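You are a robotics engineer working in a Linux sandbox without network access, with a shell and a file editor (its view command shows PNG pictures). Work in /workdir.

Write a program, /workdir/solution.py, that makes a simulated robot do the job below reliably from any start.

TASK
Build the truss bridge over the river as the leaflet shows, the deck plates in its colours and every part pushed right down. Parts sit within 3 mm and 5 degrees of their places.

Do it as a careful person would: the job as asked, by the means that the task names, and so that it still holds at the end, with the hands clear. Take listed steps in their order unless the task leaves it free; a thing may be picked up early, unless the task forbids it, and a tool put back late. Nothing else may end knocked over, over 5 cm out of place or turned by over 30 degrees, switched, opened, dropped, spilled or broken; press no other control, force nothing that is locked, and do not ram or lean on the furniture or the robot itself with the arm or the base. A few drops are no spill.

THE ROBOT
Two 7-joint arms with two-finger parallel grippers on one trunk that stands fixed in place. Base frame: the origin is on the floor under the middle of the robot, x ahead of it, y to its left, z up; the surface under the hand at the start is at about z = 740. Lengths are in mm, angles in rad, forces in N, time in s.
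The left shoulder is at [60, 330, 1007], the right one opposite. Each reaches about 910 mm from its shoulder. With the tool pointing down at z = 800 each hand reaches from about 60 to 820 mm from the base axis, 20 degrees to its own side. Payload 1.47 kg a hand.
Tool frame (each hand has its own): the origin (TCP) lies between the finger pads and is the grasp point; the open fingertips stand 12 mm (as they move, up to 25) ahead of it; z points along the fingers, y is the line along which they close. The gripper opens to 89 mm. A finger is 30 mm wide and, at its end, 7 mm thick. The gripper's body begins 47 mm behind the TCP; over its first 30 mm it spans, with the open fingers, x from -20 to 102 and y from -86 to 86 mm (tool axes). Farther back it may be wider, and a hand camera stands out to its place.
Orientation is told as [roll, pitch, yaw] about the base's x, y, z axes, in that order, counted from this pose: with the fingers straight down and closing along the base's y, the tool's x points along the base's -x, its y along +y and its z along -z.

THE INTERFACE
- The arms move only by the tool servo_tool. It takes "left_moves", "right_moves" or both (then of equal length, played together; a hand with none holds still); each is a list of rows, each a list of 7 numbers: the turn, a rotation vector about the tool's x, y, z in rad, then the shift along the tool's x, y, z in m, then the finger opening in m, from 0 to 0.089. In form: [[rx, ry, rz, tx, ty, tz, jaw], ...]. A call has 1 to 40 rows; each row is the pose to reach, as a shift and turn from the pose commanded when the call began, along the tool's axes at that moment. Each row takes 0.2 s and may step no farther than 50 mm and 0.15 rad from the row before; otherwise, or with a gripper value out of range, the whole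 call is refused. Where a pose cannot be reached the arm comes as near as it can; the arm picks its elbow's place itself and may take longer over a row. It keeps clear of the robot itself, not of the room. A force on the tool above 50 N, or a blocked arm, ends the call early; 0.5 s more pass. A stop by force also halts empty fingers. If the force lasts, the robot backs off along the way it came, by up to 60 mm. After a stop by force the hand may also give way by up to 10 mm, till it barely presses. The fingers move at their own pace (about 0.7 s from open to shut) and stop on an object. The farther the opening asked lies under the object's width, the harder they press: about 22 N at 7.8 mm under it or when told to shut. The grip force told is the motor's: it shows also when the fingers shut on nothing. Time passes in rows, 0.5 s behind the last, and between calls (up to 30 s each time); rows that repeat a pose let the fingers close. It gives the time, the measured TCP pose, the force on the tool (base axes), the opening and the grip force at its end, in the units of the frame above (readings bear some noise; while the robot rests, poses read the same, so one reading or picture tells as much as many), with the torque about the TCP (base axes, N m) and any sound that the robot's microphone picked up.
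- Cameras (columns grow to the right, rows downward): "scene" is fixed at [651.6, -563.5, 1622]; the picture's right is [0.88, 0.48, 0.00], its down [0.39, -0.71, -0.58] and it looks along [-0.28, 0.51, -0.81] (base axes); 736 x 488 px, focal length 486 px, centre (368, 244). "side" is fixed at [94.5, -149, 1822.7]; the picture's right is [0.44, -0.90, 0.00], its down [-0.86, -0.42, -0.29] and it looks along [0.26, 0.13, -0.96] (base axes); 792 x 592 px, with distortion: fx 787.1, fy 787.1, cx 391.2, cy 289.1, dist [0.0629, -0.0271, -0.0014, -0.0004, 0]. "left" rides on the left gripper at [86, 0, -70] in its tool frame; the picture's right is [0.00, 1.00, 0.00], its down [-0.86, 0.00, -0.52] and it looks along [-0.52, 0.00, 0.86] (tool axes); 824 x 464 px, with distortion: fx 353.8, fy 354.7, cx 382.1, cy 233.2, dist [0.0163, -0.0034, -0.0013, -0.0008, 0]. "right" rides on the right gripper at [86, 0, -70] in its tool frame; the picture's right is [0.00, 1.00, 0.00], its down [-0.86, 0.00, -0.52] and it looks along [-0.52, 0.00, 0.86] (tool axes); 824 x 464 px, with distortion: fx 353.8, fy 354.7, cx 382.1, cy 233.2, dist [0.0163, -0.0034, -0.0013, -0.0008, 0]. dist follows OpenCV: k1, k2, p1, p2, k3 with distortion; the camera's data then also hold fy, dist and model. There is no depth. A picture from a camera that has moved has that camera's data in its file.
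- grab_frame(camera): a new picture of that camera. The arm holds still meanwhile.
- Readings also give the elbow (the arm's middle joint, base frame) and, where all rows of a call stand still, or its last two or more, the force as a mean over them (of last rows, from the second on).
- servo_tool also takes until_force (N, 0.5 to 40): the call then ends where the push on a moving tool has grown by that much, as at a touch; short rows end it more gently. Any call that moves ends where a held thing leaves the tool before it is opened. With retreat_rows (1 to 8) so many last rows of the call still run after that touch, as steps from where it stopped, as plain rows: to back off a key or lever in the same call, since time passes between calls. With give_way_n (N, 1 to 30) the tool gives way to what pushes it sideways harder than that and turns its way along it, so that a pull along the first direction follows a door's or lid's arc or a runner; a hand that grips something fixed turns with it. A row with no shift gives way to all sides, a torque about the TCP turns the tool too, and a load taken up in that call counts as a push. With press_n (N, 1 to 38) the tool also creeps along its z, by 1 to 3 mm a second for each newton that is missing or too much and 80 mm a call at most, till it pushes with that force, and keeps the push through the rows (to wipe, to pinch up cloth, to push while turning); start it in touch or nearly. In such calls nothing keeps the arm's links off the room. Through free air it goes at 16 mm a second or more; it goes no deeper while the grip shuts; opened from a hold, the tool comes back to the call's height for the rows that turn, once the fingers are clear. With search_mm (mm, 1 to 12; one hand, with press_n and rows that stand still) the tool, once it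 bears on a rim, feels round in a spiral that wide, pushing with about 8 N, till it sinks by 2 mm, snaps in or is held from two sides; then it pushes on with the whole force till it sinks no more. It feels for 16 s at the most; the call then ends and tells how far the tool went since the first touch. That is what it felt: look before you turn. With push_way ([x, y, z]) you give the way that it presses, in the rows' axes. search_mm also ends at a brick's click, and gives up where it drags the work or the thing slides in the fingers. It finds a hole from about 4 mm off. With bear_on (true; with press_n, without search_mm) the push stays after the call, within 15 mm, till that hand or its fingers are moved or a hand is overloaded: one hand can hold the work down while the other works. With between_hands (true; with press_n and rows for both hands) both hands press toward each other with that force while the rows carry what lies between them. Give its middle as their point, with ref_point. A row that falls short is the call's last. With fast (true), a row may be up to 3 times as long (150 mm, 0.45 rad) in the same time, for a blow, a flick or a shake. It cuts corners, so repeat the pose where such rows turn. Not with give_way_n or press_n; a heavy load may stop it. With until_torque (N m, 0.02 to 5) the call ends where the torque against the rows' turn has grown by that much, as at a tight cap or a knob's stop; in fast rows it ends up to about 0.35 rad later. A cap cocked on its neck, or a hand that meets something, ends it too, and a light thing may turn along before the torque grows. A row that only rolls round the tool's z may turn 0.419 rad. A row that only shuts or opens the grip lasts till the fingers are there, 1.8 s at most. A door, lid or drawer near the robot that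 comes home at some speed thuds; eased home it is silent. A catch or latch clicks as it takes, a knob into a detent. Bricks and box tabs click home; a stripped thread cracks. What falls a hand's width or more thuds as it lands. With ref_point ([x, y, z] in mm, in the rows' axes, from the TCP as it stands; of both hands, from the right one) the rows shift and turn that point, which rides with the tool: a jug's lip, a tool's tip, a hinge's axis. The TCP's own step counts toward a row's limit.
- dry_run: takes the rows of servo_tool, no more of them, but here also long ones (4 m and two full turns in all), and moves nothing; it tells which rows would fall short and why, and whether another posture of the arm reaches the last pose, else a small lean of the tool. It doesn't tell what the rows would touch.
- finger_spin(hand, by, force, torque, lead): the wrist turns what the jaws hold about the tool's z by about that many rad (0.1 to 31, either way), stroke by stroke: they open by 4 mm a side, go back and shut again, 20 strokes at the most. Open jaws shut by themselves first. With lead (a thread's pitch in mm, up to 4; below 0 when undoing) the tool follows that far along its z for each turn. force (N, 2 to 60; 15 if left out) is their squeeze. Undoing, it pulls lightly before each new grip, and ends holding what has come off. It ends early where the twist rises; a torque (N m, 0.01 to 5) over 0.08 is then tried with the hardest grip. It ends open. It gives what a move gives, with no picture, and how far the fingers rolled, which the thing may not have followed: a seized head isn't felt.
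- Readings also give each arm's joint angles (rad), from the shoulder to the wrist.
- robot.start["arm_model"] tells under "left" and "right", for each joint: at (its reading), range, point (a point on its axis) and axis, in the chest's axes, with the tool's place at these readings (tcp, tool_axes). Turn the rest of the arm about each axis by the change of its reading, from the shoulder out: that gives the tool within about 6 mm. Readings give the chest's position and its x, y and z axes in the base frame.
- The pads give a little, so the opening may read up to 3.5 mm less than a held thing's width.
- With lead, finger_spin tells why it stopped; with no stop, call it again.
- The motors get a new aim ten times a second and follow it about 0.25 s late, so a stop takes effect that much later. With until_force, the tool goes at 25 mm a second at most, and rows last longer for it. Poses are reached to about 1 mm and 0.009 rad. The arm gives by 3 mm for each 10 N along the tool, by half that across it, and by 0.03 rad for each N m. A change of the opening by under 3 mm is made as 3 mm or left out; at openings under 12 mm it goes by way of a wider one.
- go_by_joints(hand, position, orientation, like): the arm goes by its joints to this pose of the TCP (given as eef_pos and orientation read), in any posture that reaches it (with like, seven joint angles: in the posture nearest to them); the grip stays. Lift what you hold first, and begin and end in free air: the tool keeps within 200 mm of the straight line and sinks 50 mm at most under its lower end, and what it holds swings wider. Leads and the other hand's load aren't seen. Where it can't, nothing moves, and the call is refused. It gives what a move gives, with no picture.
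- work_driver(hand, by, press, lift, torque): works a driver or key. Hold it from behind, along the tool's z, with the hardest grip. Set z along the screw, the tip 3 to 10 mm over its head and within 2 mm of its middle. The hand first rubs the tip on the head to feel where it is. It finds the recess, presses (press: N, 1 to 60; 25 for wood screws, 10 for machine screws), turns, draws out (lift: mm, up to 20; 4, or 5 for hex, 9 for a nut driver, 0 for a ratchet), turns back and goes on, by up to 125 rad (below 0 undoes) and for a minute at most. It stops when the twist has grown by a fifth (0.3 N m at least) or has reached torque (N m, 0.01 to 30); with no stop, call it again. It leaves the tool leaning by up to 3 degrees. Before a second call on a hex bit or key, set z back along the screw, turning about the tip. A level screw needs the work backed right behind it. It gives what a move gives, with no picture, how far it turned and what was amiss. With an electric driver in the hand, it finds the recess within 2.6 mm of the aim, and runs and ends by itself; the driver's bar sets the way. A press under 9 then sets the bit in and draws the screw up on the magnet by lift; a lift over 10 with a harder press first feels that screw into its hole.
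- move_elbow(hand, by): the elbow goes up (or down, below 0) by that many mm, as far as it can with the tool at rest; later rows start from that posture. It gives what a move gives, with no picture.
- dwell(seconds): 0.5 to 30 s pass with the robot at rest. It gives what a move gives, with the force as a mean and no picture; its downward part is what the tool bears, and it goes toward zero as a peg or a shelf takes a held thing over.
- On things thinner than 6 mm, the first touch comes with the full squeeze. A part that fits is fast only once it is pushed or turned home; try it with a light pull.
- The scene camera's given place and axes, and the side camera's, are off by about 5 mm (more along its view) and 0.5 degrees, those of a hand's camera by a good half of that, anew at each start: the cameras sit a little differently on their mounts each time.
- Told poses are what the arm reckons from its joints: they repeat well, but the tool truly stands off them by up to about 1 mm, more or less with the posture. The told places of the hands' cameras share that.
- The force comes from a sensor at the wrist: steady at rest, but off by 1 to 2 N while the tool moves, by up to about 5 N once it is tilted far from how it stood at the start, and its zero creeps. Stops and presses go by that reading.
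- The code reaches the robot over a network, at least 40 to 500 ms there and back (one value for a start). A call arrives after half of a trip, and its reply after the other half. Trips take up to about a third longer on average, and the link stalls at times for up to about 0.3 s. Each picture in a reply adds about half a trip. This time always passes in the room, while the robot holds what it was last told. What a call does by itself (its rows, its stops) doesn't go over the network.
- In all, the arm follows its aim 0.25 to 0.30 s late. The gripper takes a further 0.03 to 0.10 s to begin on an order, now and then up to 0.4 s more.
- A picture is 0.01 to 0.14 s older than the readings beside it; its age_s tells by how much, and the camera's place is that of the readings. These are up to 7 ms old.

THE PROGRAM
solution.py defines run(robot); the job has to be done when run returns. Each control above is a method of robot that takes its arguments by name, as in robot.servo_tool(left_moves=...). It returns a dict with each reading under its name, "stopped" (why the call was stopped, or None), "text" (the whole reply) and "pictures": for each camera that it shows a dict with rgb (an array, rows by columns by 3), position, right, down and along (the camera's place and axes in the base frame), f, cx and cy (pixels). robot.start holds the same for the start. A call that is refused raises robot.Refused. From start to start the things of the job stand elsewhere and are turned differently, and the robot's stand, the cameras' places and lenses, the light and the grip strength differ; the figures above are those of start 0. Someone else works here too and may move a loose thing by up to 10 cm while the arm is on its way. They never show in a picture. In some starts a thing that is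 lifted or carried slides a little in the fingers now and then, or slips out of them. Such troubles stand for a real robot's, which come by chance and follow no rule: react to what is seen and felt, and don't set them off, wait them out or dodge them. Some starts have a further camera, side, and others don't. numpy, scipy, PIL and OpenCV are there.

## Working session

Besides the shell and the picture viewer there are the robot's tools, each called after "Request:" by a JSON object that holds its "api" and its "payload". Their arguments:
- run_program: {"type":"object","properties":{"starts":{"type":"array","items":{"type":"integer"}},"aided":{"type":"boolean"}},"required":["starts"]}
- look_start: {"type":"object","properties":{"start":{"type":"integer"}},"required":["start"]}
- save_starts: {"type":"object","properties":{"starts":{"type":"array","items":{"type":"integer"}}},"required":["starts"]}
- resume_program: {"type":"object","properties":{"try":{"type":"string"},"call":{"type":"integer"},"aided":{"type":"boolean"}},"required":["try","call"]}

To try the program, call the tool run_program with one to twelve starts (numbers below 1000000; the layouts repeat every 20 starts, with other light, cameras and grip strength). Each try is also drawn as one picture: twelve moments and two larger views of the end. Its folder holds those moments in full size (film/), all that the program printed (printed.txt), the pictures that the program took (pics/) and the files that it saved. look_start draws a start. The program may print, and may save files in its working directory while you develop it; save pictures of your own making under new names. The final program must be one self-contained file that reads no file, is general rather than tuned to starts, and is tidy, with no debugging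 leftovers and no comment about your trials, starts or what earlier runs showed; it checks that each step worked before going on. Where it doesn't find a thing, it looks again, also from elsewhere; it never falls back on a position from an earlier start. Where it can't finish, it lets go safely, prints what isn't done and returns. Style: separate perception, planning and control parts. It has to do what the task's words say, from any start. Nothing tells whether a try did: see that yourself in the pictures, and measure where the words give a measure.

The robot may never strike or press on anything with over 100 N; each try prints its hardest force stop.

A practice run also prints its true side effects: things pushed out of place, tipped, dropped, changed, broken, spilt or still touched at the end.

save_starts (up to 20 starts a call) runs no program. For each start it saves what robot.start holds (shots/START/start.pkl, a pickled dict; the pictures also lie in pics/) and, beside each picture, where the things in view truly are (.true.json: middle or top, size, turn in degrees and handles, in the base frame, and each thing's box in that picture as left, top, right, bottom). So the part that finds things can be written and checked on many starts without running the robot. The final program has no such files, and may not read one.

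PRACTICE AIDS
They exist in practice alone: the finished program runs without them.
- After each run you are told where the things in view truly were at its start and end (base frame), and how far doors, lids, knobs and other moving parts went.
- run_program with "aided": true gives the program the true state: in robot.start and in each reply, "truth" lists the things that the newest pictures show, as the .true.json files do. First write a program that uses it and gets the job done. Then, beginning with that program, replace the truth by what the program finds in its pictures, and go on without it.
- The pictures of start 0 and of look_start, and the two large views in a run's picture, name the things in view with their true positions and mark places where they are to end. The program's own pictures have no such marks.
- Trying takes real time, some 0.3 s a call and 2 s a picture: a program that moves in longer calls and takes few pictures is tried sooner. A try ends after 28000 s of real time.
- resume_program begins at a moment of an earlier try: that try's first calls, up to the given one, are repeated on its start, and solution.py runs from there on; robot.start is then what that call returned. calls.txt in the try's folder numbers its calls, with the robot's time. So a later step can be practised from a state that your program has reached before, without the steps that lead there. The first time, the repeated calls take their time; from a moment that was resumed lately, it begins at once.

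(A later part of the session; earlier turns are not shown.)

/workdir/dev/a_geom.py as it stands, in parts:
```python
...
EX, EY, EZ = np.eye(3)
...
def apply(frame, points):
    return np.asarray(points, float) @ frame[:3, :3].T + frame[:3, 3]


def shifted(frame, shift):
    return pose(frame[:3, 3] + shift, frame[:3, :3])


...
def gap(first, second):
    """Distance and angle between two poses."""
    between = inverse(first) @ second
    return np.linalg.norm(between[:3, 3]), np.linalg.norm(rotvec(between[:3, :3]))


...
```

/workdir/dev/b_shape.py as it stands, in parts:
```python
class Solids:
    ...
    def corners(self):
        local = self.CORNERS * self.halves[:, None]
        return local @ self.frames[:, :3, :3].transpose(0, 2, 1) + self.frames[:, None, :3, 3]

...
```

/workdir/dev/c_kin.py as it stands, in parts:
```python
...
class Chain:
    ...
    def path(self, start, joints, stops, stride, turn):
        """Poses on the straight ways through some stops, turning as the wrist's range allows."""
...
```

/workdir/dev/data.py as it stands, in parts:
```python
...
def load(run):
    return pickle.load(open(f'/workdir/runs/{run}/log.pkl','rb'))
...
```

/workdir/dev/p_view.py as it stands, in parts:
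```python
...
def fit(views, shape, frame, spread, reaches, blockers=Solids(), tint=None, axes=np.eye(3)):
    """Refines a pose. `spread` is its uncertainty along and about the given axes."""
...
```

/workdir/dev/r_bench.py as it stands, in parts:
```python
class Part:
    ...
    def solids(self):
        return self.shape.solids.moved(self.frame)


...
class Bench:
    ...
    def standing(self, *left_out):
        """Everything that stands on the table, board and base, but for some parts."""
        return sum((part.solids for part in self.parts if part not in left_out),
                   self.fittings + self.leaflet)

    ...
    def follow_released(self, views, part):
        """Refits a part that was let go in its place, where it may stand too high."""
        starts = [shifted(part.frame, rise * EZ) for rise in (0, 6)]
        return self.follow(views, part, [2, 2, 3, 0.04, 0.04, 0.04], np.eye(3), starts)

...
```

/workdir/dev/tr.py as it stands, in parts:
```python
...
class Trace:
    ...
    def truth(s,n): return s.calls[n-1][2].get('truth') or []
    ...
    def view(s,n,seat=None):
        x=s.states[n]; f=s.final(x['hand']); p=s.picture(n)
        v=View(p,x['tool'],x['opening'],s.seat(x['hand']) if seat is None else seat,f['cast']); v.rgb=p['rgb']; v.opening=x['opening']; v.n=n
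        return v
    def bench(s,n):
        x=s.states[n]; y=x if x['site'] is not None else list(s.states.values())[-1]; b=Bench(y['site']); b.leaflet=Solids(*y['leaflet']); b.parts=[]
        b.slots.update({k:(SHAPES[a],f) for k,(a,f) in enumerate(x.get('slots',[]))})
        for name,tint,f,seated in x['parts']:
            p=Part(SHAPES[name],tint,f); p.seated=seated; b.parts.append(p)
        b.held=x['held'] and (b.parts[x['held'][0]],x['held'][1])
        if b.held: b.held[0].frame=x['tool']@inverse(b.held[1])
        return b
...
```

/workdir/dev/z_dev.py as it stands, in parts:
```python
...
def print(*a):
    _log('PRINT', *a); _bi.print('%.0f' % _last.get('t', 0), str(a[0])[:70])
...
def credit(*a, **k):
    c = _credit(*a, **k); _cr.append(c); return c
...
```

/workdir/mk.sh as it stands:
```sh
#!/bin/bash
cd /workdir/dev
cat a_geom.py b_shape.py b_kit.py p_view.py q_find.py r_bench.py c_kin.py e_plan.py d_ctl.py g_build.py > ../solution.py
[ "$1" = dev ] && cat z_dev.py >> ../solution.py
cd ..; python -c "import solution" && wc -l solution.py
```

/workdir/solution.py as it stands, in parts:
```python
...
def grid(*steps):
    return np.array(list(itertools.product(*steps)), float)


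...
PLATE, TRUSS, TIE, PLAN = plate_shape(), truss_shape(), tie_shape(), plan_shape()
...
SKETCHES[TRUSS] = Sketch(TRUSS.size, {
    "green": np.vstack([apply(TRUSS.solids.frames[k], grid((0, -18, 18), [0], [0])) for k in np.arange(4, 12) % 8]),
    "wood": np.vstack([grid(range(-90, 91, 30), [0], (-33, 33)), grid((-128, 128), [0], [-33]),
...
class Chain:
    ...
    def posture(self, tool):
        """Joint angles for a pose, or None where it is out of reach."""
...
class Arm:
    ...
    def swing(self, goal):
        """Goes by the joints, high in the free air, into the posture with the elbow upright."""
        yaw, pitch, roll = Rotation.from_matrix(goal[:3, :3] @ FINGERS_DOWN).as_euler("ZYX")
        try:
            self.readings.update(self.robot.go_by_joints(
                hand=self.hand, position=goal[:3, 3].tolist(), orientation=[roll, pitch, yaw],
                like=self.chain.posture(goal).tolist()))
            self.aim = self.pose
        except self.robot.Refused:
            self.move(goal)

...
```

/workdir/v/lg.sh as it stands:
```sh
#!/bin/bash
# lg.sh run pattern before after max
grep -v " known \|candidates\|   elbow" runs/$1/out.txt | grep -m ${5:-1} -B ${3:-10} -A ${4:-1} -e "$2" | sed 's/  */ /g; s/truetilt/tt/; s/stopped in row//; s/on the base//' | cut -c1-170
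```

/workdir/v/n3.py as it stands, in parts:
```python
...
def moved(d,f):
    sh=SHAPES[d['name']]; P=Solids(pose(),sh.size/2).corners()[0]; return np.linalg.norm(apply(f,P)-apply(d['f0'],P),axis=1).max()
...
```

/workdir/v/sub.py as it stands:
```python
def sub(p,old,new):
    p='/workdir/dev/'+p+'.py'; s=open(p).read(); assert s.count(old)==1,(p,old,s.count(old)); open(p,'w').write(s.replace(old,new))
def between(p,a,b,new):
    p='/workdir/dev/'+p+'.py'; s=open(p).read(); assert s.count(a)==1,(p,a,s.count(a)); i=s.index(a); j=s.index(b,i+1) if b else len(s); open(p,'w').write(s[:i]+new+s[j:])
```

```bash
cd /workdir && export OMP_NUM_THREADS=1 OPENBLAS_NUM_THREADS=1 && cat > v/n5.py <<'E'
import sys,re; sys.path.insert(0,'/workdir/dev')
from tr import *
TN={'pier':'bridge pier','girder':'pegged girder','plate':'deck plate','truss':'side truss','tie':'notched tie'}
def old(b,views,part):
    bl=b.standing(part); tr=[]
    for r in (0,6):
        f=fit(views,part.shape,shifted(part.frame,r*EZ),[2,2,3,.04,.04,.04],(12,8,6,5,4,3,2),bl,part.tint); tr.append((credit(views,part.shape,part.tint,f,bl),f))
    return max(tr,key=lambda t:t[0])
k=0
for run in sorted(sum((glob.glob(f'runs/{p}_start*') for p in sys.argv[1:]),[])):
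    T=Trace(run[5:]); S=list(T.states)
    for m,n in zip(S,S[1:]):
        if T.states[m]['held'] and not T.states[n]['held'] and 'press_n' in T.calls[m-2][1] and n-m<=4 and len(T.states[n]['parts'])==len(T.states[m]['parts']):
            N=[q for q in (n,n+2) if q in T.states]; b=T.bench(N[-1]); V=[T.view(q) for q in N]; p=b.parts[T.states[m]['held'][0]]; f0=p.frame
            w,f=old(b,V,p); b.follow_released(V,p); k+=1
            d=np.linalg.norm(p.shape.solids.moved(f).corners()-p.solids.corners(),axis=2).max()
            if d>2.5 or gap(f,f0)[0]>5:
                c=p.shape.solids.corners().reshape(-1,3); c=(c.min(0)+c.max(0))/2
                tr=min((t['centre'] for t in T.truth(N[-1]) if t['name']==TN[p.shape.name]),key=lambda t:np.linalg.norm(t-apply(f0,c)),default=apply(f0,c))
                print(run[5:],n,p.shape.name,'d %.0f old %.2f'%(d,w),(apply(f,c)-tr).round(),'new %.2f'%credit(V,p.shape,p.tint,p.frame,b.standing(p)),(apply(p.frame,c)-tr).round(),'prior',(apply(f0,c)-tr).round())
print(k)
E
(python v/n5.py 012 013 017 > v/n2a.txt 2>&1 & python v/n5.py 021 022 023 > v/n2b.txt 2>&1; wait); cat v/n2a.txt v/n2b.txt; python v/k4.py 021 023 | cut -c1-200
```

```text
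012_start111 254 plate d 3 old 0.76 [ 0. -0.  2.] new 0.82 [ 0. -0.  1.] prior [ 0. -0.  1.]
012_start121 339 tie d 3 old 0.51 [ 2. -0. -0.] new 0.74 [-1. -0. -0.] prior [ 0. -0.  0.]
012_start125 325 tie d 3 old 0.55 [ 3.  0. -0.] new 0.78 [-0.  0. -0.] prior [ 0. -0.  2.]
012_start126 291 plate d 3 old 0.69 [-0.  0. -1.] new 0.75 [-0.  0. -3.] prior [-0.  1. -3.]
012_start129 306 tie d 4 old 0.56 [ 4.  1. -0.] new 0.81 [ 0.  1. -0.] prior [ 1.  0. -0.]
013_start204 343 tie d 3 old 0.53 [ 1. -1.  0.] new 0.73 [-2. -1.  0.] prior [-1. -1.  0.]
013_start213 265 plate d 3 old 0.68 [-0.  1.  1.] new 0.73 [-0.  0. -0.] prior [-0. -0.  1.]
013_start218 420 tie d 3 old 0.60 [-2. -0.  1.] new 0.74 [ 0. -0.  1.] prior [ 2. -1.  0.]
017_start303 380 tie d 3 old 0.60 [0. 0. 1.] new 0.75 [2. 1. 0.] prior [3. 0. 0.]
017_start306 487 tie d 3 old 0.58 [-2. -0. -2.] new 0.78 [ 1.  0. -2.] prior [ 1.  1. -0.]
017_start308 226 plate d 4 old 0.55 [-0. -1.  1.] new 0.63 [-0.  0.  2.] prior [-0. -0.  0.]
017_start309 374 tie d 3 old 0.59 [4. 0. 2.] new 0.79 [0. 0. 1.] prior [1. 0. 1.]
017_start310 230 plate d 3 old 0.73 [ 0. -0.  2.] new 0.79 [ 1. -0.  1.] prior [ 1. -0.  1.]
017_start310 388 tie d 3 old 0.58 [ 2. -0.  0.] new 0.80 [-0. -0.  0.] prior [-1. -1.  1.]
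416
021_start324 413 tie d 3 old 0.60 [ 2. -0.  0.] new 0.82 [ 0. -0.  0.] prior [-1. -0.  0.]
021_start331 353 tie d 6 old 0.61 [3. 1. 1.] new 0.81 [-1.  0. -1.] prior [-1.  0.  1.]
021_start331 414 tie d 3 old 0.55 [ 3. -1.  1.] new 0.74 [-0. -1.  1.] prior [-0. -1.  2.]
022_start406 352 tie d 4 old 0.54 [-3. -0. -0.] new 0.78 [ 1. -0. -0.] prior [0. 0. 0.]
022_start408 350 tie d 3 old 0.58 [3. 0. 1.] new 0.74 [0. 0. 0.] prior [0. 0. 0.]
023_start426 271 plate d 3 old 0.73 [-0. -1.  0.] new 0.82 [-0. -1. -1.] prior [0. 0. 0.]
490
pier 13 notfollowed 0 c0 pct [0.08 0.1  0.19 0.42] rise pct [-0.27  0.23  0.41  0.45]
plate 230 notfollowed 0 c0 pct [0.14 0.19 0.34 0.56] rise pct [0.41 1.41 2.29 6.54]
tie 62 notfollowed 0 c0 pct [0.14 0.17 0.22 0.4 ] rise pct [0.2  1.4  1.95 2.77]
('021_start331', 279, 'plate', 2) d 45 True [0.14 0.57 6.54 6.54 1.89]
('023_start432', 143, 'plate', 2) d 46 True [0.47 0.68 1.47 1.47 4.91]
```

```bash
cd /workdir && python - <<'E'
import sys; sys.path.insert(0,'v')
from sub import *
sub('d_ctl','''as_euler("ZYX")
        try:''','''as_euler("ZYX")
        upright = self.chain.posture(goal)
        try:''')
sub('d_ctl','like=self.chain.posture(goal).tolist()))','like=(self.joints if upright is None else upright).tolist()))')
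sub('q_find','''np.vstack([apply(TRUSS.solids.frames[k], grid((0, -18, 18), [0], [0])) for k in np.arange(4, 12) % 8]),''','''np.vstack([apply(strut, grid((0, -18, 18), [0], [0]))
                        for strut in np.roll(TRUSS.solids.frames[:8], 4, 0)]),''')
E
./mk.sh; awk 'length>113' solution.py | wc -l; python -m pyflakes solution.py 2>&1 | head; python - <<'E'
import ast,re
src=open('/workdir/solution.py').read(); t=ast.parse(src)
names=[n.name for n in ast.walk(t) if isinstance(n,(ast.FunctionDef,ast.ClassDef))]+[x.id for n in ast.walk(t) if isinstance(n,ast.Assign) for tg in n.targets for x in ast.walk(tg) if isinstance(x,ast.Name) and x.id.isupper()]
print([n for n in set(names) if len(re.findall(r'\b'+n+r'\b',src))<2])
E
./mk.sh dev
```

```text
2138 solution.py
3
python3.13: No module named pyflakes
['run', '__add__', '__getitem__']
2245 solution.py
```

Request:
{"api": "run_program", "payload": {"starts": [441,444,445,447,449,451,455,456,459,450,442,446], "aided": false}}

```text
start 441: the program ran to its end; ended at 682 s after 376 calls; force stops 0; side effects: none; picture: runs/024_start441/film.png
truly, at the start (base frame, mm): bridge pier middle [374.0, 345.0, 780.0], turned -176.0 degrees; bridge pier middle [282.0, -210.0, 780.0], turned 149.0 degrees; pegged girder middle [269.0, 10.0, 760.0], turned -90.0 degrees; deck plate middle [429.0, -379.0, 753.0], turned 115.0 degrees; deck plate middle [305.0, 345.0, 756.0], turned -90.0 degrees; deck plate middle [443.0, 342.0, 756.0], turned -151.0 degrees; deck plate middle [560.0, -305.0, 753.0], turned -126.0 degrees; deck plate middle [337.0, -334.0, 756.0], turned 59.0 degrees; deck plate middle [586.0, 287.0, 745.0], turned 70.0 degrees; side truss middle [473.0, 10.0, 798.0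], turned -90.0 degrees; side truss middle [523.0, 10.0, 798.0], turned -90.0 degrees; notched tie middle [346.0, 237.0, 759.0], turned 107.0 degrees; notched tie middle [320.0, 277.0, 759.0], turned -90.0 degrees; notched tie middle [370.0, -221.0, 759.0], turned 38.0 degrees; river base middle [370.0, 10.0, 758.0], turned -90.0 degrees; bridge project board middle [395.0, 10.0, 752.0], turned -90.0 degrees
truly, at the end (base frame, mm): bridge pier middle [371.0, 115.0, 785.0], turned 90.0 degrees; bridge pier middle [371.0, -95.0, 785.0], turned 90.0 degrees; pegged girder middle [370.0, 10.0, 814.0], turned -90.0 degrees; deck plate middle [370.0, -100.0, 820.0], turned 90.0 degrees; deck plate middle [370.0, 76.0, 820.0], turned -90.0 degrees; deck plate middle [371.0, 32.0, 820.0], turned 90.0 degrees; deck plate middle [370.0, -12.0, 820.0], turned -90.0 degrees; deck plate middle [370.0, -56.0, 820.0], turned 90.0 degrees; deck plate middle [370.0, 119.0, 820.0], turned 90.0 degrees; side truss middle [340.0, 10.0, 839.0], turned -90.0 degrees; side truss middle [402.0, 10.0, 839.0], turned -90.0 degrees; notched tie middle [371.0, 85.0, 882.0], turned 90.0 degrees; notched tie middle [371.0, 10.0, 882.0], turned -90.0 degrees; notched tie middle [370.0, -65.0, 882.0], turned 90.0 degrees; red plug middle [496.0, -519.0, 747.0], turned -1.0 degrees; green plug middle [466.0, -619.0, 747.0], turned -1.0 degrees
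184 The part slipped out of the fingers.
682 The bridge is built.

start 444: the program ran to its end; ended at 786 s after 399 calls; force stops 1, the hardest at 50 N; side effects: none; picture: runs/024_start444/film.png
truly, at the start (base frame, mm): bridge pier middle [318.0, 288.0, 780.0], turned 81.0 degrees; bridge pier middle [539.0, -244.0, 781.0], turned -95.0 degrees; pegged girder middle [269.0, 10.0, 760.0], turned -90.0 degrees; deck plate middle [339.0, -237.0, 756.0], turned -65.0 degrees; deck plate middle [305.0, 345.0, 756.0], turned -90.0 degrees; deck plate middle [412.0, 386.0, 756.0], turned -75.0 degrees; deck plate middle [383.0, -431.0, 745.0], turned 37.0 degrees; deck plate middle [283.0, -349.0, 756.0], turned -4.0 degrees; deck plate middle [532.0, 387.0, 756.0], turned -132.0 degrees; side truss middle [473.0, 10.0, 798.0], turned -90.0 degrees; side truss middle [523.0, 10.0, 798.0], turned -90.0 degrees; notched tie middle [320.0, 228.0, 759.0], turned -90.0 degrees; notched tie middle [323.0, 191.0, 759.0], turned 91.0 degrees; notched tie middle [244.0, -293.0, 759.0], turned 83.0 degrees; river base middle [370.0, 10.0, 758.0], turned -90.0 degrees; bridge project board middle [395.0, 10.0, 752.0], turned -90.0 degrees
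truly, at the end (base frame, mm): bridge pier middle [370.0, 115.0, 785.0], turned 90.0 degrees; bridge pier middle [369.0, -95.0, 785.0], turned -90.0 degrees; pegged girder middle [369.0, 10.0, 814.0], turned -90.0 degrees; deck plate middle [369.0, -100.0, 820.0], turned -91.0 degrees; deck plate middle [370.0, 76.0, 820.0], turned -90.0 degrees; deck plate middle [369.0, 32.0, 820.0], turned -90.0 degrees; deck plate middle [370.0, -12.0, 820.0], turned 90.0 degrees; deck plate middle [370.0, -56.0, 820.0], turned -90.0 degrees; deck plate middle [369.0, 119.0, 820.0], turned -90.0 degrees; side truss middle [339.0, 11.0, 839.0], turned -90.0 degrees; side truss middle [400.0, 10.0, 839.0], turned -90.0 degrees; notched tie middle [370.0, 85.0, 882.0], turned -91.0 degrees; notched tie middle [370.0, 10.0, 882.0], turned -91.0 degrees; notched tie middle [369.0, -65.0, 882.0], turned 89.0 degrees; red plug middle [496.0, -519.0, 747.0], turned -1.0 degrees; green plug middle [466.0, -619.0, 747.0], turned -1.0 degrees
210 The pier would not go into its place.
786 The bridge is built.

start 445: the program ran to its end; ended at 900 s after 385 calls; force stops 0; side effects: none; picture: runs/024_start445/film.png
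truly, at the start (base frame, mm): bridge pier middle [546.0, 341.0, 780.0], turned -93.0 degrees; bridge pier middle [467.0, -354.0, 770.0], turned -146.0 degrees; pegged girder middle [234.0, 80.0, 758.0], turned -90.0 degrees; deck plate middle [400.0, -193.0, 756.0], turned -23.0 degrees; deck plate middle [305.0, 395.0, 756.0], turned -90.0 degrees; deck plate middle [383.0, 361.0, 756.0], turned -112.0 degrees; deck plate middle [507.0, -241.0, 756.0], turned -77.0 degrees; deck plate middle [370.0, -383.0, 745.0], turned -159.0 degrees; deck plate middle [466.0, 439.0, 756.0], turned -75.0 degrees; side truss middle [473.0, 60.0, 798.0], turned -90.0 degrees; side truss middle [523.0, 60.0, 798.0], turned -90.0 degrees; notched tie middle [306.0, 276.0, 759.0], turned 122.0 degrees; notched tie middle [454.0, 251.0, 759.0], turned 107.0 degrees; notched tie middle [272.0, -354.0, 748.0], turned -56.0 degrees; river base middle [370.0, 60.0, 758.0], turned -90.0 degrees; bridge project board middle [395.0, 60.0, 752.0], turned -90.0 degrees
truly, at the end (base frame, mm): bridge pier middle [371.0, 166.0, 785.0], turned -90.0 degrees; bridge pier middle [369.0, -44.0, 785.0], turned -90.0 degrees; pegged girder middle [371.0, 60.0, 814.0], turned -90.0 degrees; deck plate middle [370.0, -49.0, 820.0], turned 90.0 degrees; deck plate middle [371.0, 126.0, 820.0], turned -90.0 degrees; deck plate middle [372.0, 82.0, 820.0], turned -90.0 degrees; deck plate middle [371.0, 38.0, 820.0], turned -91.0 degrees; deck plate middle [370.0, -6.0, 820.0], turned -90.0 degrees; deck plate middle [372.0, 170.0, 820.0], turned -91.0 degrees; side truss middle [339.0, 60.0, 839.0], turned -90.0 degrees; side truss middle [401.0, 61.0, 839.0], turned -90.0 degrees; notched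 tie middle [370.0, -15.0, 882.0], turned 90.0 degrees; notched tie middle [371.0, 135.0, 882.0], turned 90.0 degrees; notched tie middle [370.0, 60.0, 882.0], turned 90.0 degrees; red plug middle [496.0, -469.0, 747.0], turned -1.0 degrees; green plug middle [466.0, -569.0, 747.0], turned -1.0 degrees
635 The tie is no longer where it was.
900 The bridge is built.

start 447: the program ran to its end; ended at 766 s after 412 calls; force stops 0; side effects: none; picture: runs/024_start447/film.png
truly, at the start (base frame, mm): bridge pier middle [502.0, 188.0, 780.0], turned -83.0 degrees; bridge pier middle [484.0, -151.0, 767.0], turned -59.0 degrees; pegged girder middle [269.0, 10.0, 760.0], turned -90.0 degrees; deck plate middle [484.0, -433.0, 745.0], turned -106.0 degrees; deck plate middle [275.0, 378.0, 756.0], turned -37.0 degrees; deck plate middle [395.0, 345.0, 756.0], turned -90.0 degrees; deck plate middle [561.0, -281.0, 753.0], turned -30.0 degrees; deck plate middle [325.0, -337.0, 756.0], turned 148.0 degrees; deck plate middle [650.0, 352.0, 745.0], turned -162.0 degrees; side truss middle [473.0, 10.0, 798.0], turned -90.0 degrees; side truss middle [523.0, 10.0, 798.0], turned -90.0 degrees; notched tie middle [341.0, 228.0, 759.0], turned -94.0 degrees; notched tie middle [388.0, 299.0, 759.0], turned 93.0 degrees; notched tie middle [348.0, -227.0, 759.0], turned -176.0 degrees; river base middle [370.0, 10.0, 758.0], turned -90.0 degrees; bridge leaflet middle [674.0, 36.0, 873.0], turned -91.0 degrees
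truly, at the end (base frame, mm): bridge pier middle [371.0, 116.0, 785.0], turned -90.0 degrees; bridge pier middle [369.0, -94.0, 785.0], turned -90.0 degrees; pegged girder middle [370.0, 11.0, 814.0], turned -90.0 degrees; deck plate middle [369.0, -99.0, 820.0], turned -90.0 degrees; deck plate middle [370.0, 77.0, 820.0], turned -90.0 degrees; deck plate middle [370.0, 33.0, 820.0], turned -89.0 degrees; deck plate middle [370.0, -11.0, 820.0], turned 90.0 degrees; deck plate middle [370.0, -55.0, 820.0], turned -90.0 degrees; deck plate middle [371.0, 121.0, 820.0], turned 90.0 degrees; side truss middle [339.0, 11.0, 839.0], turned -90.0 degrees; side truss middle [401.0, 11.0, 839.0], turned -90.0 degrees; notched tie middle [370.0, 85.0, 882.0], turned -90.0 degrees; notched tie middle [370.0, 11.0, 882.0], turned 90.0 degrees; notched tie middle [370.0, -64.0, 882.0], turned -90.0 degrees; red plug middle [496.0, -519.0, 747.0], turned -1.0 degrees; green plug middle [466.0, -619.0, 747.0], turned -1.0 degrees
153 The part slipped out of the fingers.
410 The part slipped out of the fingers.
451 The part slipped out of the fingers.
766 The bridge is built.

start 449: the program ran to its end; ended at 589 s after 350 calls; force stops 0; side effects: none; picture: runs/024_start449/film.png
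truly, at the start (base frame, mm): bridge pier middle [603.0, 386.0, 756.0], turned 150.0 degrees; bridge pier middle [485.0, -273.0, 780.0], turned 26.0 degrees; pegged girder middle [269.0, 60.0, 760.0], turned -90.0 degrees; deck plate middle [400.0, -237.0, 756.0], turned -10.0 degrees; deck plate middle [375.0, 319.0, 756.0], turned -180.0 degrees; deck plate middle [457.0, 347.0, 756.0], turned 81.0 degrees; deck plate middle [608.0, -286.0, 745.0], turned 164.0 degrees; deck plate middle [406.0, -364.0, 745.0], turned -73.0 degrees; deck plate middle [494.0, 420.0, 756.0], turned 18.0 degrees; side truss middle [473.0, 60.0, 798.0], turned -90.0 degrees; side truss middle [523.0, 60.0, 798.0], turned -90.0 degrees; notched tie middle [331.0, 266.0, 759.0], turned 77.0 degrees; notched tie middle [297.0, 340.0, 759.0], turned -71.0 degrees; notched tie middle [285.0, -196.0, 759.0], turned -47.0 degrees; river base middle [370.0, 60.0, 758.0], turned -90.0 degrees; bridge project board middle [395.0, 60.0, 752.0], turned -90.0 degrees
truly, at the end (base frame, mm): bridge pier middle [371.0, 165.0, 785.0], turned 90.0 degrees; bridge pier middle [371.0, -45.0, 785.0], turned 90.0 degrees; pegged girder middle [370.0, 60.0, 814.0], turned -90.0 degrees; deck plate middle [371.0, -50.0, 820.0], turned 91.0 degrees; deck plate middle [370.0, 126.0, 820.0], turned 91.0 degrees; deck plate middle [371.0, 82.0, 820.0], turned 90.0 degrees; deck plate middle [371.0, 38.0, 820.0], turned -90.0 degrees; deck plate middle [370.0, -6.0, 820.0], turned -90.0 degrees; deck plate middle [370.0, 170.0, 820.0], turned -90.0 degrees; side truss middle [339.0, 60.0, 839.0], turned -90.0 degrees; side truss middle [401.0, 60.0, 839.0], turned -90.0 degrees; notched tie middle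 [370.0, 136.0, 882.0], turned 90.0 degrees; notched tie middle [370.0, 61.0, 882.0], turned -90.0 degrees; notched tie middle [370.0, -14.0, 882.0], turned -90.0 degrees; red plug middle [496.0, -469.0, 747.0], turned -1.0 degrees; green plug middle [466.0, -569.0, 747.0], turned -1.0 degrees
589 The bridge is built.

start 451: the program ran to its end; ended at 842 s after 375 calls; force stops 0; side effects: none; picture: runs/024_start451/film.png
truly, at the start (base frame, mm): bridge pier middle [498.0, 320.0, 780.0], turned 175.0 degrees; bridge pier middle [432.0, -183.0, 780.0], turned -35.0 degrees; pegged girder middle [419.0, 60.0, 760.0], turned -90.0 degrees; deck plate middle [517.0, -257.0, 756.0], turned 35.0 degrees; deck plate middle [435.0, 377.0, 756.0], turned -2.0 degrees; deck plate middle [571.0, 370.0, 756.0], turned 89.0 degrees; deck plate middle [672.0, -309.0, 756.0], turned -10.0 degrees; deck plate middle [408.0, -322.0, 756.0], turned 168.0 degrees; deck plate middle [806.0, 300.0, 745.0], turned 0.0 degrees; side truss middle [623.0, 60.0, 798.0], turned -90.0 degrees; side truss middle [673.0, 60.0, 798.0], turned -90.0 degrees; notched tie middle [568.0, 435.0, 759.0], turned 127.0 degrees; notched tie middle [655.0, 411.0, 759.0], turned 34.0 degrees; notched tie middle [561.0, -374.0, 748.0], turned -112.0 degrees; river base middle [520.0, 60.0, 758.0], turned -90.0 degrees; bridge project board middle [545.0, 60.0, 752.0], turned -90.0 degrees
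truly, at the end (base frame, mm): bridge pier middle [521.0, 166.0, 785.0], turned 89.0 degrees; bridge pier middle [520.0, -44.0, 785.0], turned -91.0 degrees; pegged girder middle [520.0, 61.0, 814.0], turned -90.0 degrees; deck plate middle [519.0, -49.0, 820.0], turned 89.0 degrees; deck plate middle [521.0, 127.0, 820.0], turned -91.0 degrees; deck plate middle [520.0, 83.0, 820.0], turned 89.0 degrees; deck plate middle [520.0, 39.0, 820.0], turned 89.0 degrees; deck plate middle [519.0, -5.0, 820.0], turned -91.0 degrees; deck plate middle [520.0, 171.0, 820.0], turned -90.0 degrees; side truss middle [489.0, 61.0, 839.0], turned -90.0 degrees; side truss middle [551.0, 60.0, 839.0], turned -90.0 degrees; notched tie middle [521.0, 135.0, 882.0], turned 89.0 degrees; notched tie middle [520.0, 60.0, 882.0], turned -91.0 degrees; notched tie middle [520.0, -15.0, 882.0], turned -91.0 degrees; red plug middle [646.0, -468.0, 747.0], turned -1.0 degrees; green plug middle [616.0, -569.0, 747.0], turned -1.0 degrees
511 The fingers met something on their way to the plate.
716 The tie does not sit right.
842 The bridge is built.

start 455: the program ran to its end; ended at 760 s after 377 calls; force stops 0; side effects: none; picture: runs/024_start455/film.png
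truly, at the start (base frame, mm): bridge pier middle [396.0, 274.0, 781.0], turned 130.0 degrees; bridge pier middle [560.0, -375.0, 756.0], turned 89.0 degrees; pegged girder middle [269.0, 60.0, 760.0], turned -90.0 degrees; deck plate middle [323.0, -165.0, 756.0], turned -82.0 degrees; deck plate middle [283.0, 407.0, 756.0], turned -134.0 degrees; deck plate middle [358.0, 360.0, 756.0], turned 71.0 degrees; deck plate middle [380.0, -314.0, 756.0], turned 172.0 degrees; deck plate middle [272.0, -393.0, 745.0], turned 119.0 degrees; deck plate middle [470.0, 419.0, 756.0], turned 4.0 degrees; side truss middle [473.0, 60.0, 798.0], turned -90.0 degrees; side truss middle [523.0, 60.0, 798.0], turned -90.0 degrees; notched tie middle [527.0, 344.0, 759.0], turned 72.0 degrees; notched tie middle [292.0, 275.0, 759.0], turned -99.0 degrees; notched tie middle [233.0, -244.0, 757.0], turned -138.0 degrees; river base middle [370.0, 60.0, 758.0], turned -90.0 degrees; bridge project board middle [395.0, 60.0, 752.0], turned -90.0 degrees
truly, at the end (base frame, mm): bridge pier middle [370.0, 166.0, 785.0], turned 90.0 degrees; bridge pier middle [370.0, -44.0, 785.0], turned 90.0 degrees; pegged girder middle [371.0, 60.0, 814.0], turned -90.0 degrees; deck plate middle [370.0, -50.0, 820.0], turned -90.0 degrees; deck plate middle [370.0, 126.0, 820.0], turned 90.0 degrees; deck plate middle [371.0, 82.0, 820.0], turned 90.0 degrees; deck plate middle [371.0, 38.0, 820.0], turned -90.0 degrees; deck plate middle [370.0, -6.0, 820.0], turned 90.0 degrees; deck plate middle [370.0, 170.0, 820.0], turned -90.0 degrees; side truss middle [339.0, 60.0, 839.0], turned -90.0 degrees; side truss middle [401.0, 61.0, 839.0], turned -90.0 degrees; notched tie middle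 [370.0, 61.0, 882.0], turned 91.0 degrees; notched tie middle [370.0, 136.0, 882.0], turned -89.0 degrees; notched tie middle [370.0, -14.0, 882.0], turned -89.0 degrees; red plug middle [496.0, -469.0, 747.0], turned -1.0 degrees; green plug middle [466.0, -569.0, 747.0], turned -1.0 degrees
474 The fingers did not close on the plate.
760 The bridge is built.

start 456: the program ran to its end; ended at 675 s after 390 calls; force stops 0; side effects: none; picture: runs/024_start456/film.png
truly, at the start (base frame, mm): bridge pier middle [620.0, 245.0, 782.0], turned -90.0 degrees; bridge pier middle [674.0, -191.0, 780.0], turned -165.0 degrees; pegged girder middle [398.0, -3.0, 760.0], turned -96.0 degrees; deck plate middle [547.0, -292.0, 756.0], turned -130.0 degrees; deck plate middle [439.0, 369.0, 756.0], turned 51.0 degrees; deck plate middle [545.0, 345.0, 756.0], turned -90.0 degrees; deck plate middle [632.0, -426.0, 745.0], turned 10.0 degrees; deck plate middle [384.0, -309.0, 754.0], turned -156.0 degrees; deck plate middle [786.0, 326.0, 745.0], turned -71.0 degrees; side truss middle [623.0, 10.0, 798.0], turned -90.0 degrees; side truss middle [673.0, 10.0, 798.0], turned -90.0 degrees; notched tie middle [470.0, 228.0, 759.0], turned -90.0 degrees; notched tie middle [635.0, 318.0, 759.0], turned -132.0 degrees; notched tie middle [367.0, -212.0, 746.0], turned 8.0 degrees; river base middle [520.0, 10.0, 758.0], turned -90.0 degrees; bridge project board middle [545.0, 10.0, 752.0], turned -90.0 degrees
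truly, at the end (base frame, mm): bridge pier middle [520.0, 115.0, 785.0], turned -90.0 degrees; bridge pier middle [520.0, -95.0, 785.0], turned -90.0 degrees; pegged girder middle [520.0, 10.0, 814.0], turned -90.0 degrees; deck plate middle [518.0, -100.0, 820.0], turned -92.0 degrees; deck plate middle [519.0, 76.0, 820.0], turned 90.0 degrees; deck plate middle [520.0, 33.0, 820.0], turned -90.0 degrees; deck plate middle [519.0, -12.0, 820.0], turned 89.0 degrees; deck plate middle [519.0, -55.0, 820.0], turned -90.0 degrees; deck plate middle [521.0, 121.0, 820.0], turned -91.0 degrees; side truss middle [489.0, 10.0, 839.0], turned -90.0 degrees; side truss middle [551.0, 10.0, 839.0], turned -90.0 degrees; notched tie middle [520.0, 85.0, 882.0], turned -90.0 degrees; notched tie middle [520.0, 10.0, 882.0], turned -90.0 degrees; notched tie middle [520.0, -65.0, 882.0], turned -90.0 degrees; red plug middle [646.0, -518.0, 747.0], turned -1.0 degrees; green plug middle [616.0, -619.0, 747.0], turned -1.0 degrees
675 The bridge is built.

start 459: the program ran to its end; ended at 792 s after 397 calls; force stops 0; side effects: none; picture: runs/024_start459/film.png
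truly, at the start (base frame, mm): bridge pier middle [702.0, 403.0, 756.0], turned 164.0 degrees; bridge pier middle [526.0, -308.0, 769.0], turned -119.0 degrees; pegged girder middle [369.0, 110.0, 760.0], turned -90.0 degrees; deck plate middle [522.0, -197.0, 756.0], turned 26.0 degrees; deck plate middle [405.0, 445.0, 756.0], turned -90.0 degrees; deck plate middle [481.0, 461.0, 756.0], turned 51.0 degrees; deck plate middle [606.0, -181.0, 756.0], turned 93.0 degrees; deck plate middle [349.0, -235.0, 756.0], turned -64.0 degrees; deck plate middle [566.0, 473.0, 756.0], turned -143.0 degrees; side truss middle [573.0, 110.0, 798.0], turned -90.0 degrees; side truss middle [623.0, 110.0, 798.0], turned -90.0 degrees; notched tie middle [405.0, 337.0, 759.0], turned 101.0 degrees; notched tie middle [490.0, 327.0, 759.0], turned 175.0 degrees; notched tie middle [471.0, -109.0, 759.0], turned 98.0 degrees; river base middle [470.0, 110.0, 758.0], turned -90.0 degrees; bridge project board middle [495.0, 110.0, 752.0], turned -90.0 degrees
truly, at the end (base frame, mm): bridge pier middle [470.0, 214.0, 785.0], turned 90.0 degrees; bridge pier middle [469.0, 4.0, 785.0], turned -90.0 degrees; pegged girder middle [469.0, 109.0, 814.0], turned -90.0 degrees; deck plate middle [470.0, -1.0, 820.0], turned 90.0 degrees; deck plate middle [469.0, 175.0, 820.0], turned -90.0 degrees; deck plate middle [469.0, 131.0, 820.0], turned 90.0 degrees; deck plate middle [469.0, 87.0, 820.0], turned 90.0 degrees; deck plate middle [470.0, 43.0, 820.0], turned -90.0 degrees; deck plate middle [469.0, 219.0, 820.0], turned -90.0 degrees; side truss middle [439.0, 108.0, 839.0], turned -90.0 degrees; side truss middle [501.0, 108.0, 839.0], turned -90.0 degrees; notched tie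 middle [470.0, 108.0, 882.0], turned 90.0 degrees; notched tie middle [470.0, 183.0, 882.0], turned 90.0 degrees; notched tie middle [470.0, 33.0, 882.0], turned 90.0 degrees; red plug middle [596.0, -419.0, 747.0], turned -1.0 degrees; green plug middle [566.0, -519.0, 747.0], turned -1.0 degrees
792 The bridge is built.

start 450: the program ran to its end; ended at 655 s after 377 calls; force stops 0; side effects: none; picture: runs/024_start450/film.png
truly, at the start (base frame, mm): bridge pier middle [548.0, 204.0, 780.0], turned 168.0 degrees; bridge pier middle [522.0, -513.0, 769.0], turned 127.0 degrees; pegged girder middle [269.0, -90.0, 760.0], turned -90.0 degrees; deck plate middle [394.0, -551.0, 745.0], turned 180.0 degrees; deck plate middle [277.0, 289.0, 756.0], turned -56.0 degrees; deck plate middle [368.0, 248.0, 756.0], turned -171.0 degrees; deck plate middle [474.0, -418.0, 756.0], turned 102.0 degrees; deck plate middle [251.0, -496.0, 751.0], turned 32.0 degrees; deck plate middle [446.0, 240.0, 756.0], turned 50.0 degrees; side truss middle [473.0, -90.0, 798.0], turned -90.0 degrees; side truss middle [523.0, -90.0, 798.0], turned -90.0 degrees; notched tie middle [360.0, 99.0, 759.0], turned 85.0 degrees; notched tie middle [347.0, 173.0, 759.0], turned -66.0 degrees; notched tie middle [246.0, -339.0, 759.0], turned -21.0 degrees; bridge leaflet middle [668.0, -105.0, 873.0], turned -92.0 degrees; river base middle [370.0, -90.0, 758.0], turned -90.0 degrees
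truly, at the end (base frame, mm): bridge pier middle [370.0, 15.0, 785.0], turned 90.0 degrees; bridge pier middle [370.0, -195.0, 785.0], turned -90.0 degrees; pegged girder middle [370.0, -90.0, 814.0], turned -90.0 degrees; deck plate middle [370.0, -200.0, 820.0], turned -91.0 degrees; deck plate middle [370.0, -23.0, 820.0], turned -90.0 degrees; deck plate middle [370.0, -68.0, 820.0], turned 90.0 degrees; deck plate middle [370.0, -112.0, 820.0], turned 89.0 degrees; deck plate middle [370.0, -156.0, 820.0], turned 90.0 degrees; deck plate middle [371.0, 20.0, 820.0], turned 90.0 degrees; side truss middle [339.0, -89.0, 839.0], turned -90.0 degrees; side truss middle [401.0, -89.0, 839.0], turned -90.0 degrees; notched tie middle [370.0, -89.0, 882.0], turned -90.0 degrees; notched tie middle [369.0, -15.0, 882.0], turned -90.0 degrees; notched tie middle [369.0, -164.0, 882.0], turned 90.0 degrees; red plug middle [496.0, -619.0, 747.0], turned -1.0 degrees; folded blue t-shirt middle [580.0, 451.0, 771.0], turned -89.0 degrees
143 The part slipped out of the fingers.
655 The bridge is built.

start 442: the program ran to its end; ended at 689 s after 353 calls; force stops 0; side effects: none; picture: runs/024_start442/film.png
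truly, at the start (base frame, mm): bridge pier middle [497.0, 259.0, 780.0], turned -84.0 degrees; bridge pier middle [264.0, -231.0, 780.0], turned -24.0 degrees; pegged girder middle [269.0, 60.0, 760.0], turned -90.0 degrees; deck plate middle [387.0, -146.0, 756.0], turned -49.0 degrees; deck plate middle [326.0, 424.0, 756.0], turned -101.0 degrees; deck plate middle [395.0, 395.0, 756.0], turned -90.0 degrees; deck plate middle [426.0, -310.0, 756.0], turned 89.0 degrees; deck plate middle [338.0, -333.0, 752.0], turned 84.0 degrees; deck plate middle [521.0, 421.0, 756.0], turned 40.0 degrees; side truss middle [473.0, 60.0, 798.0], turned -90.0 degrees; side truss middle [523.0, 60.0, 798.0], turned -90.0 degrees; notched tie middle [320.0, 278.0, 759.0], turned -90.0 degrees; notched tie middle [320.0, 327.0, 759.0], turned -90.0 degrees; notched tie middle [250.0, -336.0, 748.0], turned 71.0 degrees; river base middle [370.0, 60.0, 758.0], turned -90.0 degrees; bridge project board middle [395.0, 60.0, 752.0], turned -90.0 degrees
truly, at the end (base frame, mm): bridge pier middle [371.0, 165.0, 785.0], turned -90.0 degrees; bridge pier middle [371.0, -45.0, 785.0], turned -90.0 degrees; pegged girder middle [370.0, 60.0, 814.0], turned -90.0 degrees; deck plate middle [370.0, -49.0, 820.0], turned -91.0 degrees; deck plate middle [370.0, 126.0, 820.0], turned -90.0 degrees; deck plate middle [371.0, 82.0, 820.0], turned -90.0 degrees; deck plate middle [370.0, 38.0, 820.0], turned 89.0 degrees; deck plate middle [370.0, -5.0, 820.0], turned -90.0 degrees; deck plate middle [370.0, 170.0, 820.0], turned 91.0 degrees; side truss middle [340.0, 60.0, 839.0], turned -90.0 degrees; side truss middle [402.0, 60.0, 839.0], turned -90.0 degrees; notched tie middle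 [371.0, 135.0, 882.0], turned -90.0 degrees; notched tie middle [371.0, -15.0, 882.0], turned -91.0 degrees; notched tie middle [370.0, 60.0, 882.0], turned -90.0 degrees; red plug middle [496.0, -469.0, 747.0], turned -1.0 degrees; green plug middle [466.0, -569.0, 747.0], turned -1.0 degrees
689 The bridge is built.

start 446: the program ran to its end; ended at 737 s after 416 calls; force stops 0; side effects: none; picture: runs/024_start446/film.png
truly, at the start (base frame, mm): bridge pier middle [409.0, 262.0, 767.0], turned -87.0 degrees; bridge pier middle [367.0, -266.0, 767.0], turned -40.0 degrees; pegged girder middle [269.0, -40.0, 760.0], turned -90.0 degrees; deck plate middle [421.0, -489.0, 745.0], turned -3.0 degrees; deck plate middle [305.0, 295.0, 756.0], turned -90.0 degrees; deck plate middle [400.0, 338.0, 756.0], turned -41.0 degrees; deck plate middle [541.0, -373.0, 756.0], turned 156.0 degrees; deck plate middle [250.0, -484.0, 745.0], turned 12.0 degrees; deck plate middle [518.0, 299.0, 756.0], turned 134.0 degrees; side truss middle [473.0, -40.0, 798.0], turned -90.0 degrees; side truss middle [523.0, -40.0, 798.0], turned -90.0 degrees; notched tie middle [378.0, 150.0, 759.0], turned 84.0 degrees; notched tie middle [299.0, 223.0, 759.0], turned -76.0 degrees; notched tie middle [486.0, -460.0, 754.0], turned -168.0 degrees; bridge leaflet middle [671.0, 0.0, 873.0], turned -90.0 degrees; river base middle [370.0, -40.0, 758.0], turned -90.0 degrees
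truly, at the end (base frame, mm): bridge pier middle [369.0, 65.0, 785.0], turned 90.0 degrees; bridge pier middle [370.0, -145.0, 785.0], turned -90.0 degrees; pegged girder middle [370.0, -40.0, 814.0], turned -90.0 degrees; deck plate middle [370.0, -149.0, 820.0], turned 90.0 degrees; deck plate middle [370.0, 27.0, 820.0], turned -90.0 degrees; deck plate middle [371.0, -18.0, 820.0], turned -90.0 degrees; deck plate middle [370.0, -62.0, 820.0], turned -90.0 degrees; deck plate middle [371.0, -106.0, 820.0], turned 90.0 degrees; deck plate middle [369.0, 70.0, 820.0], turned 91.0 degrees; side truss middle [338.0, -40.0, 839.0], turned -90.0 degrees; side truss middle [400.0, -40.0, 839.0], turned -90.0 degrees; notched tie middle [369.0, -39.0, 882.0], turned -90.0 degrees; notched tie middle [369.0, 35.0, 882.0], turned -90.0 degrees; notched tie middle [369.0, -115.0, 882.0], turned -90.0 degrees; red plug middle [496.0, -569.0, 747.0], turned -1.0 degrees; folded blue t-shirt middle [580.0, 501.0, 771.0], turned -89.0 degrees
737 The bridge is built.
```

```bash
cd /workdir; rm -rf dev_bak11; cp -r dev dev_bak11; echo == 444; v/lg.sh 024_start444 "would not go" 44 8 | grep -v seated; echo == 451; v/lg.sh 024_start451 "not sit right" 14 14 | grep -v seated
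```

```text
== 444
 108.9 #45 confirm True 0.61 wood pier at [316.9 288.1 779.8] tilt 0.0
 115.6 #49 follow True 0.70 wood pier at [316.8 288.3 779.8] tilt 0.1
 118.4 #50 picked 31.9 26.5 to [369.8 114.9 784.8]
 122.9 #53 follow True 0.75 wood pier at [369.4 115.6 813.6] tilt 0.1
 127.7 #55 lowered 6.7 F [-1.2, 0.5, -0.2] off [-0.5 0.2 6.7] [ 0.1 -0. 0.1]
 130.2 #56 STOP  3 (left hand): it sank and bears again, or is held from two sides; the commanded pose is now the measured one
 130.2 #56 TXT the left tool went since the first touch: [0.1, 0.2, -6.9]
 130.2 #56 pressed {'search_mm': 3} [ 0.3 -0.1 -7.1] F [-0.2, 0.3, -0.5]
 131.3 #57 centred [ 0.1 -0.1 0.2] [ 0. -0.1 0. ] F [-0.6, 0.5, 0.1]
 132.8 #58 pressed {'slant': 0.4} [ 0.1 0. -0.1] F [-1.8, 2.1, 12.2]
 132.8 #59 follow True 0.74 wood pier at [370. 115. 784.8] tilt 0.2
 132.8 #59 seats True [[0.2, 0.0, -0.2], [0.2, 0.1, -0.1]]
 140.3 #64 follow True 0.58 wood pier at [370.9 114.9 785.6] tilt 0.1
 140.3 #64 seats True [[1.0, -0.0, 0.7], [1.0, -0.1, 0.6]]
 140.3 #64 Move right wood pier at [ 538.2 -242.8 781.4] tilt 4.0 pick [ 533.6 -242.6 806.6] [0.19, -0.01, -0.98] jaw 50 the pier at (105, 0) 
 148.6 #67 confirm True 0.80 wood pier at [ 538.7 -243.7 779.9] tilt 2.6
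 155.4 #71 follow True 0.82 wood pier at [ 538.9 -244.8 780.1] tilt 2.7
 158.1 #72 picked 31.9 27.4 to [370.5 -95. 785.1]
 161.3 #74 follow True 0.78 wood pier at [370.2 -95.2 815.5] tilt 0.0
 166.3 #76 lowered 6.1 F [-0.2, 0.0, -0.7] off [ 0.3 -0.4 6.1] [-0. 0. -0.1]
 179.8 #77 STOP  3 (right hand): the force on the tool passed its limit at 50 N (the readings are from after the stop); the commanded pose is now the me
 179.8 #77 TXT the right tool went since the first touch: [-0.3, -2.1, -15.5]
 179.8 #77 pressed {'search_mm': 3} [ 0. -1.7 -22.1] F [-0.5, -1.1, 3.3]
 180.8 #78 centred [-2.2 1.4 15.2] [-0.3 0.1 0.1] F [2.6, -2.6, 2.0]
 182.2 #79 pressed {'slant': 0.4} [-0.2 0.8 0.8] F [2.5, -0.4, 0.0]
 182.2 #80 follow False 0.16 wood pier at [371.5 -95.5 770.5] tilt 4.5
 182.2 #80 seats False [[3.3, -0.4, -16.3], [3.1, -0.7, -12.5]]
 186.6 #82 follow False 0.21 wood pier at [369.7 -93.5 816. ] tilt 0.2
 192.1 #84 lowered -5.7 F [-0.4, 0.2, -0.6] off [ 0.3 -0.1 -5.7] [-0. -0.2 -0. ]
 193.2 #85 centred [1.1 0.1 5.2] [1.3 0.1 0. ] F [-0.3, 0.4, -1.0]
 194.6 #86 pressed {'slant': 0.4} [-0.2 -0.6 -5.8] F [0.2, -0.9, 10.7]
 194.6 #87 follow False 0.24 wood pier at [369.9 -95.6 773.9] tilt 0.6
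 194.6 #87 seats False [[1.8, -0.4, -11.6], [1.8, -0.4, -11.2]]
 198.5 #89 follow False 0.20 wood pier at [367.7 -96.2 812.2] tilt 0.2
 203.8 #91 lowered -4.9 F [-0.1, 0.1, -0.8] off [-0.2 -0.5 -4.9] [-0. -0.2 0. ]
 204.8 #92 centred [2.8 1.6 4.5] [ 2.1 1.4 -0.1] F [-0.1, 0.3, -0.9]
 206.3 #93 pressed {'slant': 0.4} [-1.4 -1.1 -6.6] F [-3.1, -3.9, 17.9]
 206.3 #94 follow False 0.22 wood pier at [367.9 -96.3 773.7] tilt 0.6
 206.3 #94 seats False [[1.0, -0.0, -11.8], [1.0, -0.1, -11.3]]
 210.2 #95 PRINT The pier would not go into its place.
 215.7 #99 follow False 0.21 wood pier at [ 539.6 -242.3 810.7] tilt 2.7
 221.6 #101 lowered -5.6 F [0.1, 0.2, -0.9] off [ 0.2 -1.1 -5.6] [0. 0.1 0.1]
 227.4 #106 confirm True 0.50 wood pier at [ 532.5 -243.7 779.8] tilt 180.0
 242.3 #112 confirm True 0.83 blue plate at [ 381.9 -430.9 744.8] tilt 0.0
 242.3 #112 confirm True 0.89 yellow plate at [ 280.5 -348.2 755.8] tilt 0.0
 242.3 #112 confirm True 0.83 red plate at [ 336.9 -236.5 755.8] tilt 0.0
 242.3 #112 confirm True 0.71 wood pier at [ 532.5 -243.7 780.4] tilt 2.8
 242.3 #112 confirm True 0.72 wood tie at [ 241.5 -292. 758.8] tilt 0.0
== 451
 673.2 #299 Move right wood tie at [ 561. -373.9 747.8] tilt 0.0 pick [ 561. -373.9 766.2] [-0.0, -0.0, -1.0] jaw 30 the tie at (75, 0) 
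 684.1 #303 confirm True 0.83 wood tie at [ 561.8 -374.2 747.8] tilt 0.0
 691.4 #307 follow True 0.79 wood tie at [ 561.2 -373.3 747.5] tilt 0.3
 694.3 #308 picked 11.9 25.4 to [519.6 -16. 881.9]
 699.2 #310 follow True 0.81 wood tie at [519.8 -16. 913.1] tilt 0.4
 705.4 #312 lowered -0.2 F [0.5, -0.1, 1.0] off [-0.1 -0.2 -0.2] [ 0.1 -0.3 -0.3]
 706.6 #313 centred [ 0.1 0.4 -0.2] [ 0.1 -0.1 0. ] F [0.6, -0.2, 0.5]
 708.2 #314 pressed {'slant': 0.4} [-0.2 0. -0.1] F [0.5, -0.6, 9.6]
 708.2 #315 follow True 0.80 wood tie at [520.1 -15.1 882.1] tilt 0.4
 708.2 #315 seats True [[0.0, -0.0, -0.1], [0.0, -0.3, -0.1]]
 715.8 #320 follow True 0.72 wood tie at [521.2 -14.7 884.1] tilt 2.0
 715.8 #320 seats False [[1.2, 0.8, 1.1], [1.1, -0.2, 2.8]]
 715.8 #320 PRINT The tie does not sit right.
 730.7 #326 confirm True 0.63 wood tie at [520.7 -14.9 881.9] tilt 0.0
 730.7 #326 Move right wood tie at [520.7 -14.9 881.9] tilt 0.0 pick [520.7 -14.9 900.3] [0.0, 0.0, -1.0] jaw 30 the tie at (75, 0) 
 733.5 #328 confirm True 0.78 wood tie at [525.1 -15. 882.8] tilt 10.9
 740.7 #332 follow True 0.58 wood tie at [526.7 -15. 883.4] tilt 2.1
 743.8 #333 picked 11.9 27.4 to [520.1 -14.9 882.2]
 745.3 #335 follow True 0.71 wood tie at [519.5 -15.5 912. ] tilt 0.3
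 750.4 #337 lowered 7.7 F [0.7, -0.2, 0.7] off [0.5 0.2 7.7] [ 0.4 -0.2 0.1]
 767.9 #338 TXT the right tool went since the first touch: [0.5, 1.4, -0.3]
 767.9 #338 pressed {'search_mm': 3} [ 1.2 1.4 -0.4] F [0.6, 1.0, 6.9]
 769.1 #339 centred [-2.2 -1.2 -7.9] [-0.7 -0.9 0. ] F [0.7, 1.7, 7.0]
 770.8 #340 pressed {'slant': 0.4} [-0.1 -0.3 0. ] F [0.5, 1.1, 9.8]
 770.8 #341 follow True 0.75 wood tie at [518.4 -14.3 889.6] tilt 1.3
```

```bash
cd /workdir && python dev/tr.py 024_start444 1 2 0.7 74 80 82 106; python - <<'E'
import pickle
s,c,st=pickle.load(open('runs/024_start444/trace.pkl','rb'))
for n in (56,76,77,78):
    r=c[n-1][2]; h='left' if n==56 else 'right'; print(n,r['t'],r[h+'_eef_pos'],r[h+'_opening'],r[h+'_finger_force'],r[h+'_torque'],(r['stopped'] or '')[:200]); 
print([l for l in c[76][2]['text'].split('\n') if not l.startswith(('left_','right_','chest'))])
E
grep -h "search_mm" runs/02[1-4]*/out.txt | sed 's/.*} *\[//; s/\].*//' | awk '{printf "%d ", $3}' | tr ' ' '\n' | sort -n | uniq -c | awk '{printf "%s:%s ",$2,$1}'; grep -l "passed its limit" runs/0[12]*/out.txt
```

```text
56 130.2 [369.3, 115.2, 809.8] 31.9 26.6 [-0.06, -0.04, 0.01] stopped in row 3 (left hand): it sank and bears again, or is held from two sides; the commanded pose is now the measured one
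76 166.3 [363.6, -94.6, 815.3] 31.9 26.7 [0.0, -0.03, 0.0] stopped in row 7 (right hand): the force on the tool changed by as much as was asked; the commanded pose now lies on the row's line, as far along as the tool got
77 179.8 [363.6, -96.3, 793.2] 31.9 25.8 [-0.01, -0.01, 0.04] stopped in row 3 (right hand): the force on the tool passed its limit at 50 N (the readings are from after the stop); the commanded pose is now the measured one
78 180.8 [363.3, -96.2, 793.3] 31.9 26.3 [-0.04, -0.04, 0.01] 
['t: 179.8', "right joints allow a turn about the tool's z of: [3.142, -4.538]", 'the right tool went since the first touch: [-0.3, -2.1, -15.5]', 'stops so far: 1, the hardest at 50 N', 'stopped in row 3 (right hand): the force on the tool passed its limit at 50 N (the readings are from after the stop); the commanded pose is now the measured one']
-22:1 -16:1 -12:8 -11:4 -10:20 -9:7 -8:20 -7:47 -6:22 -5:7 -4:9 -3:17 -2:4 -1:3 0:10 runs/012_start115/out.txt
runs/012_start126/out.txt
runs/021_start329/out.txt
runs/024_start444/out.txt
```

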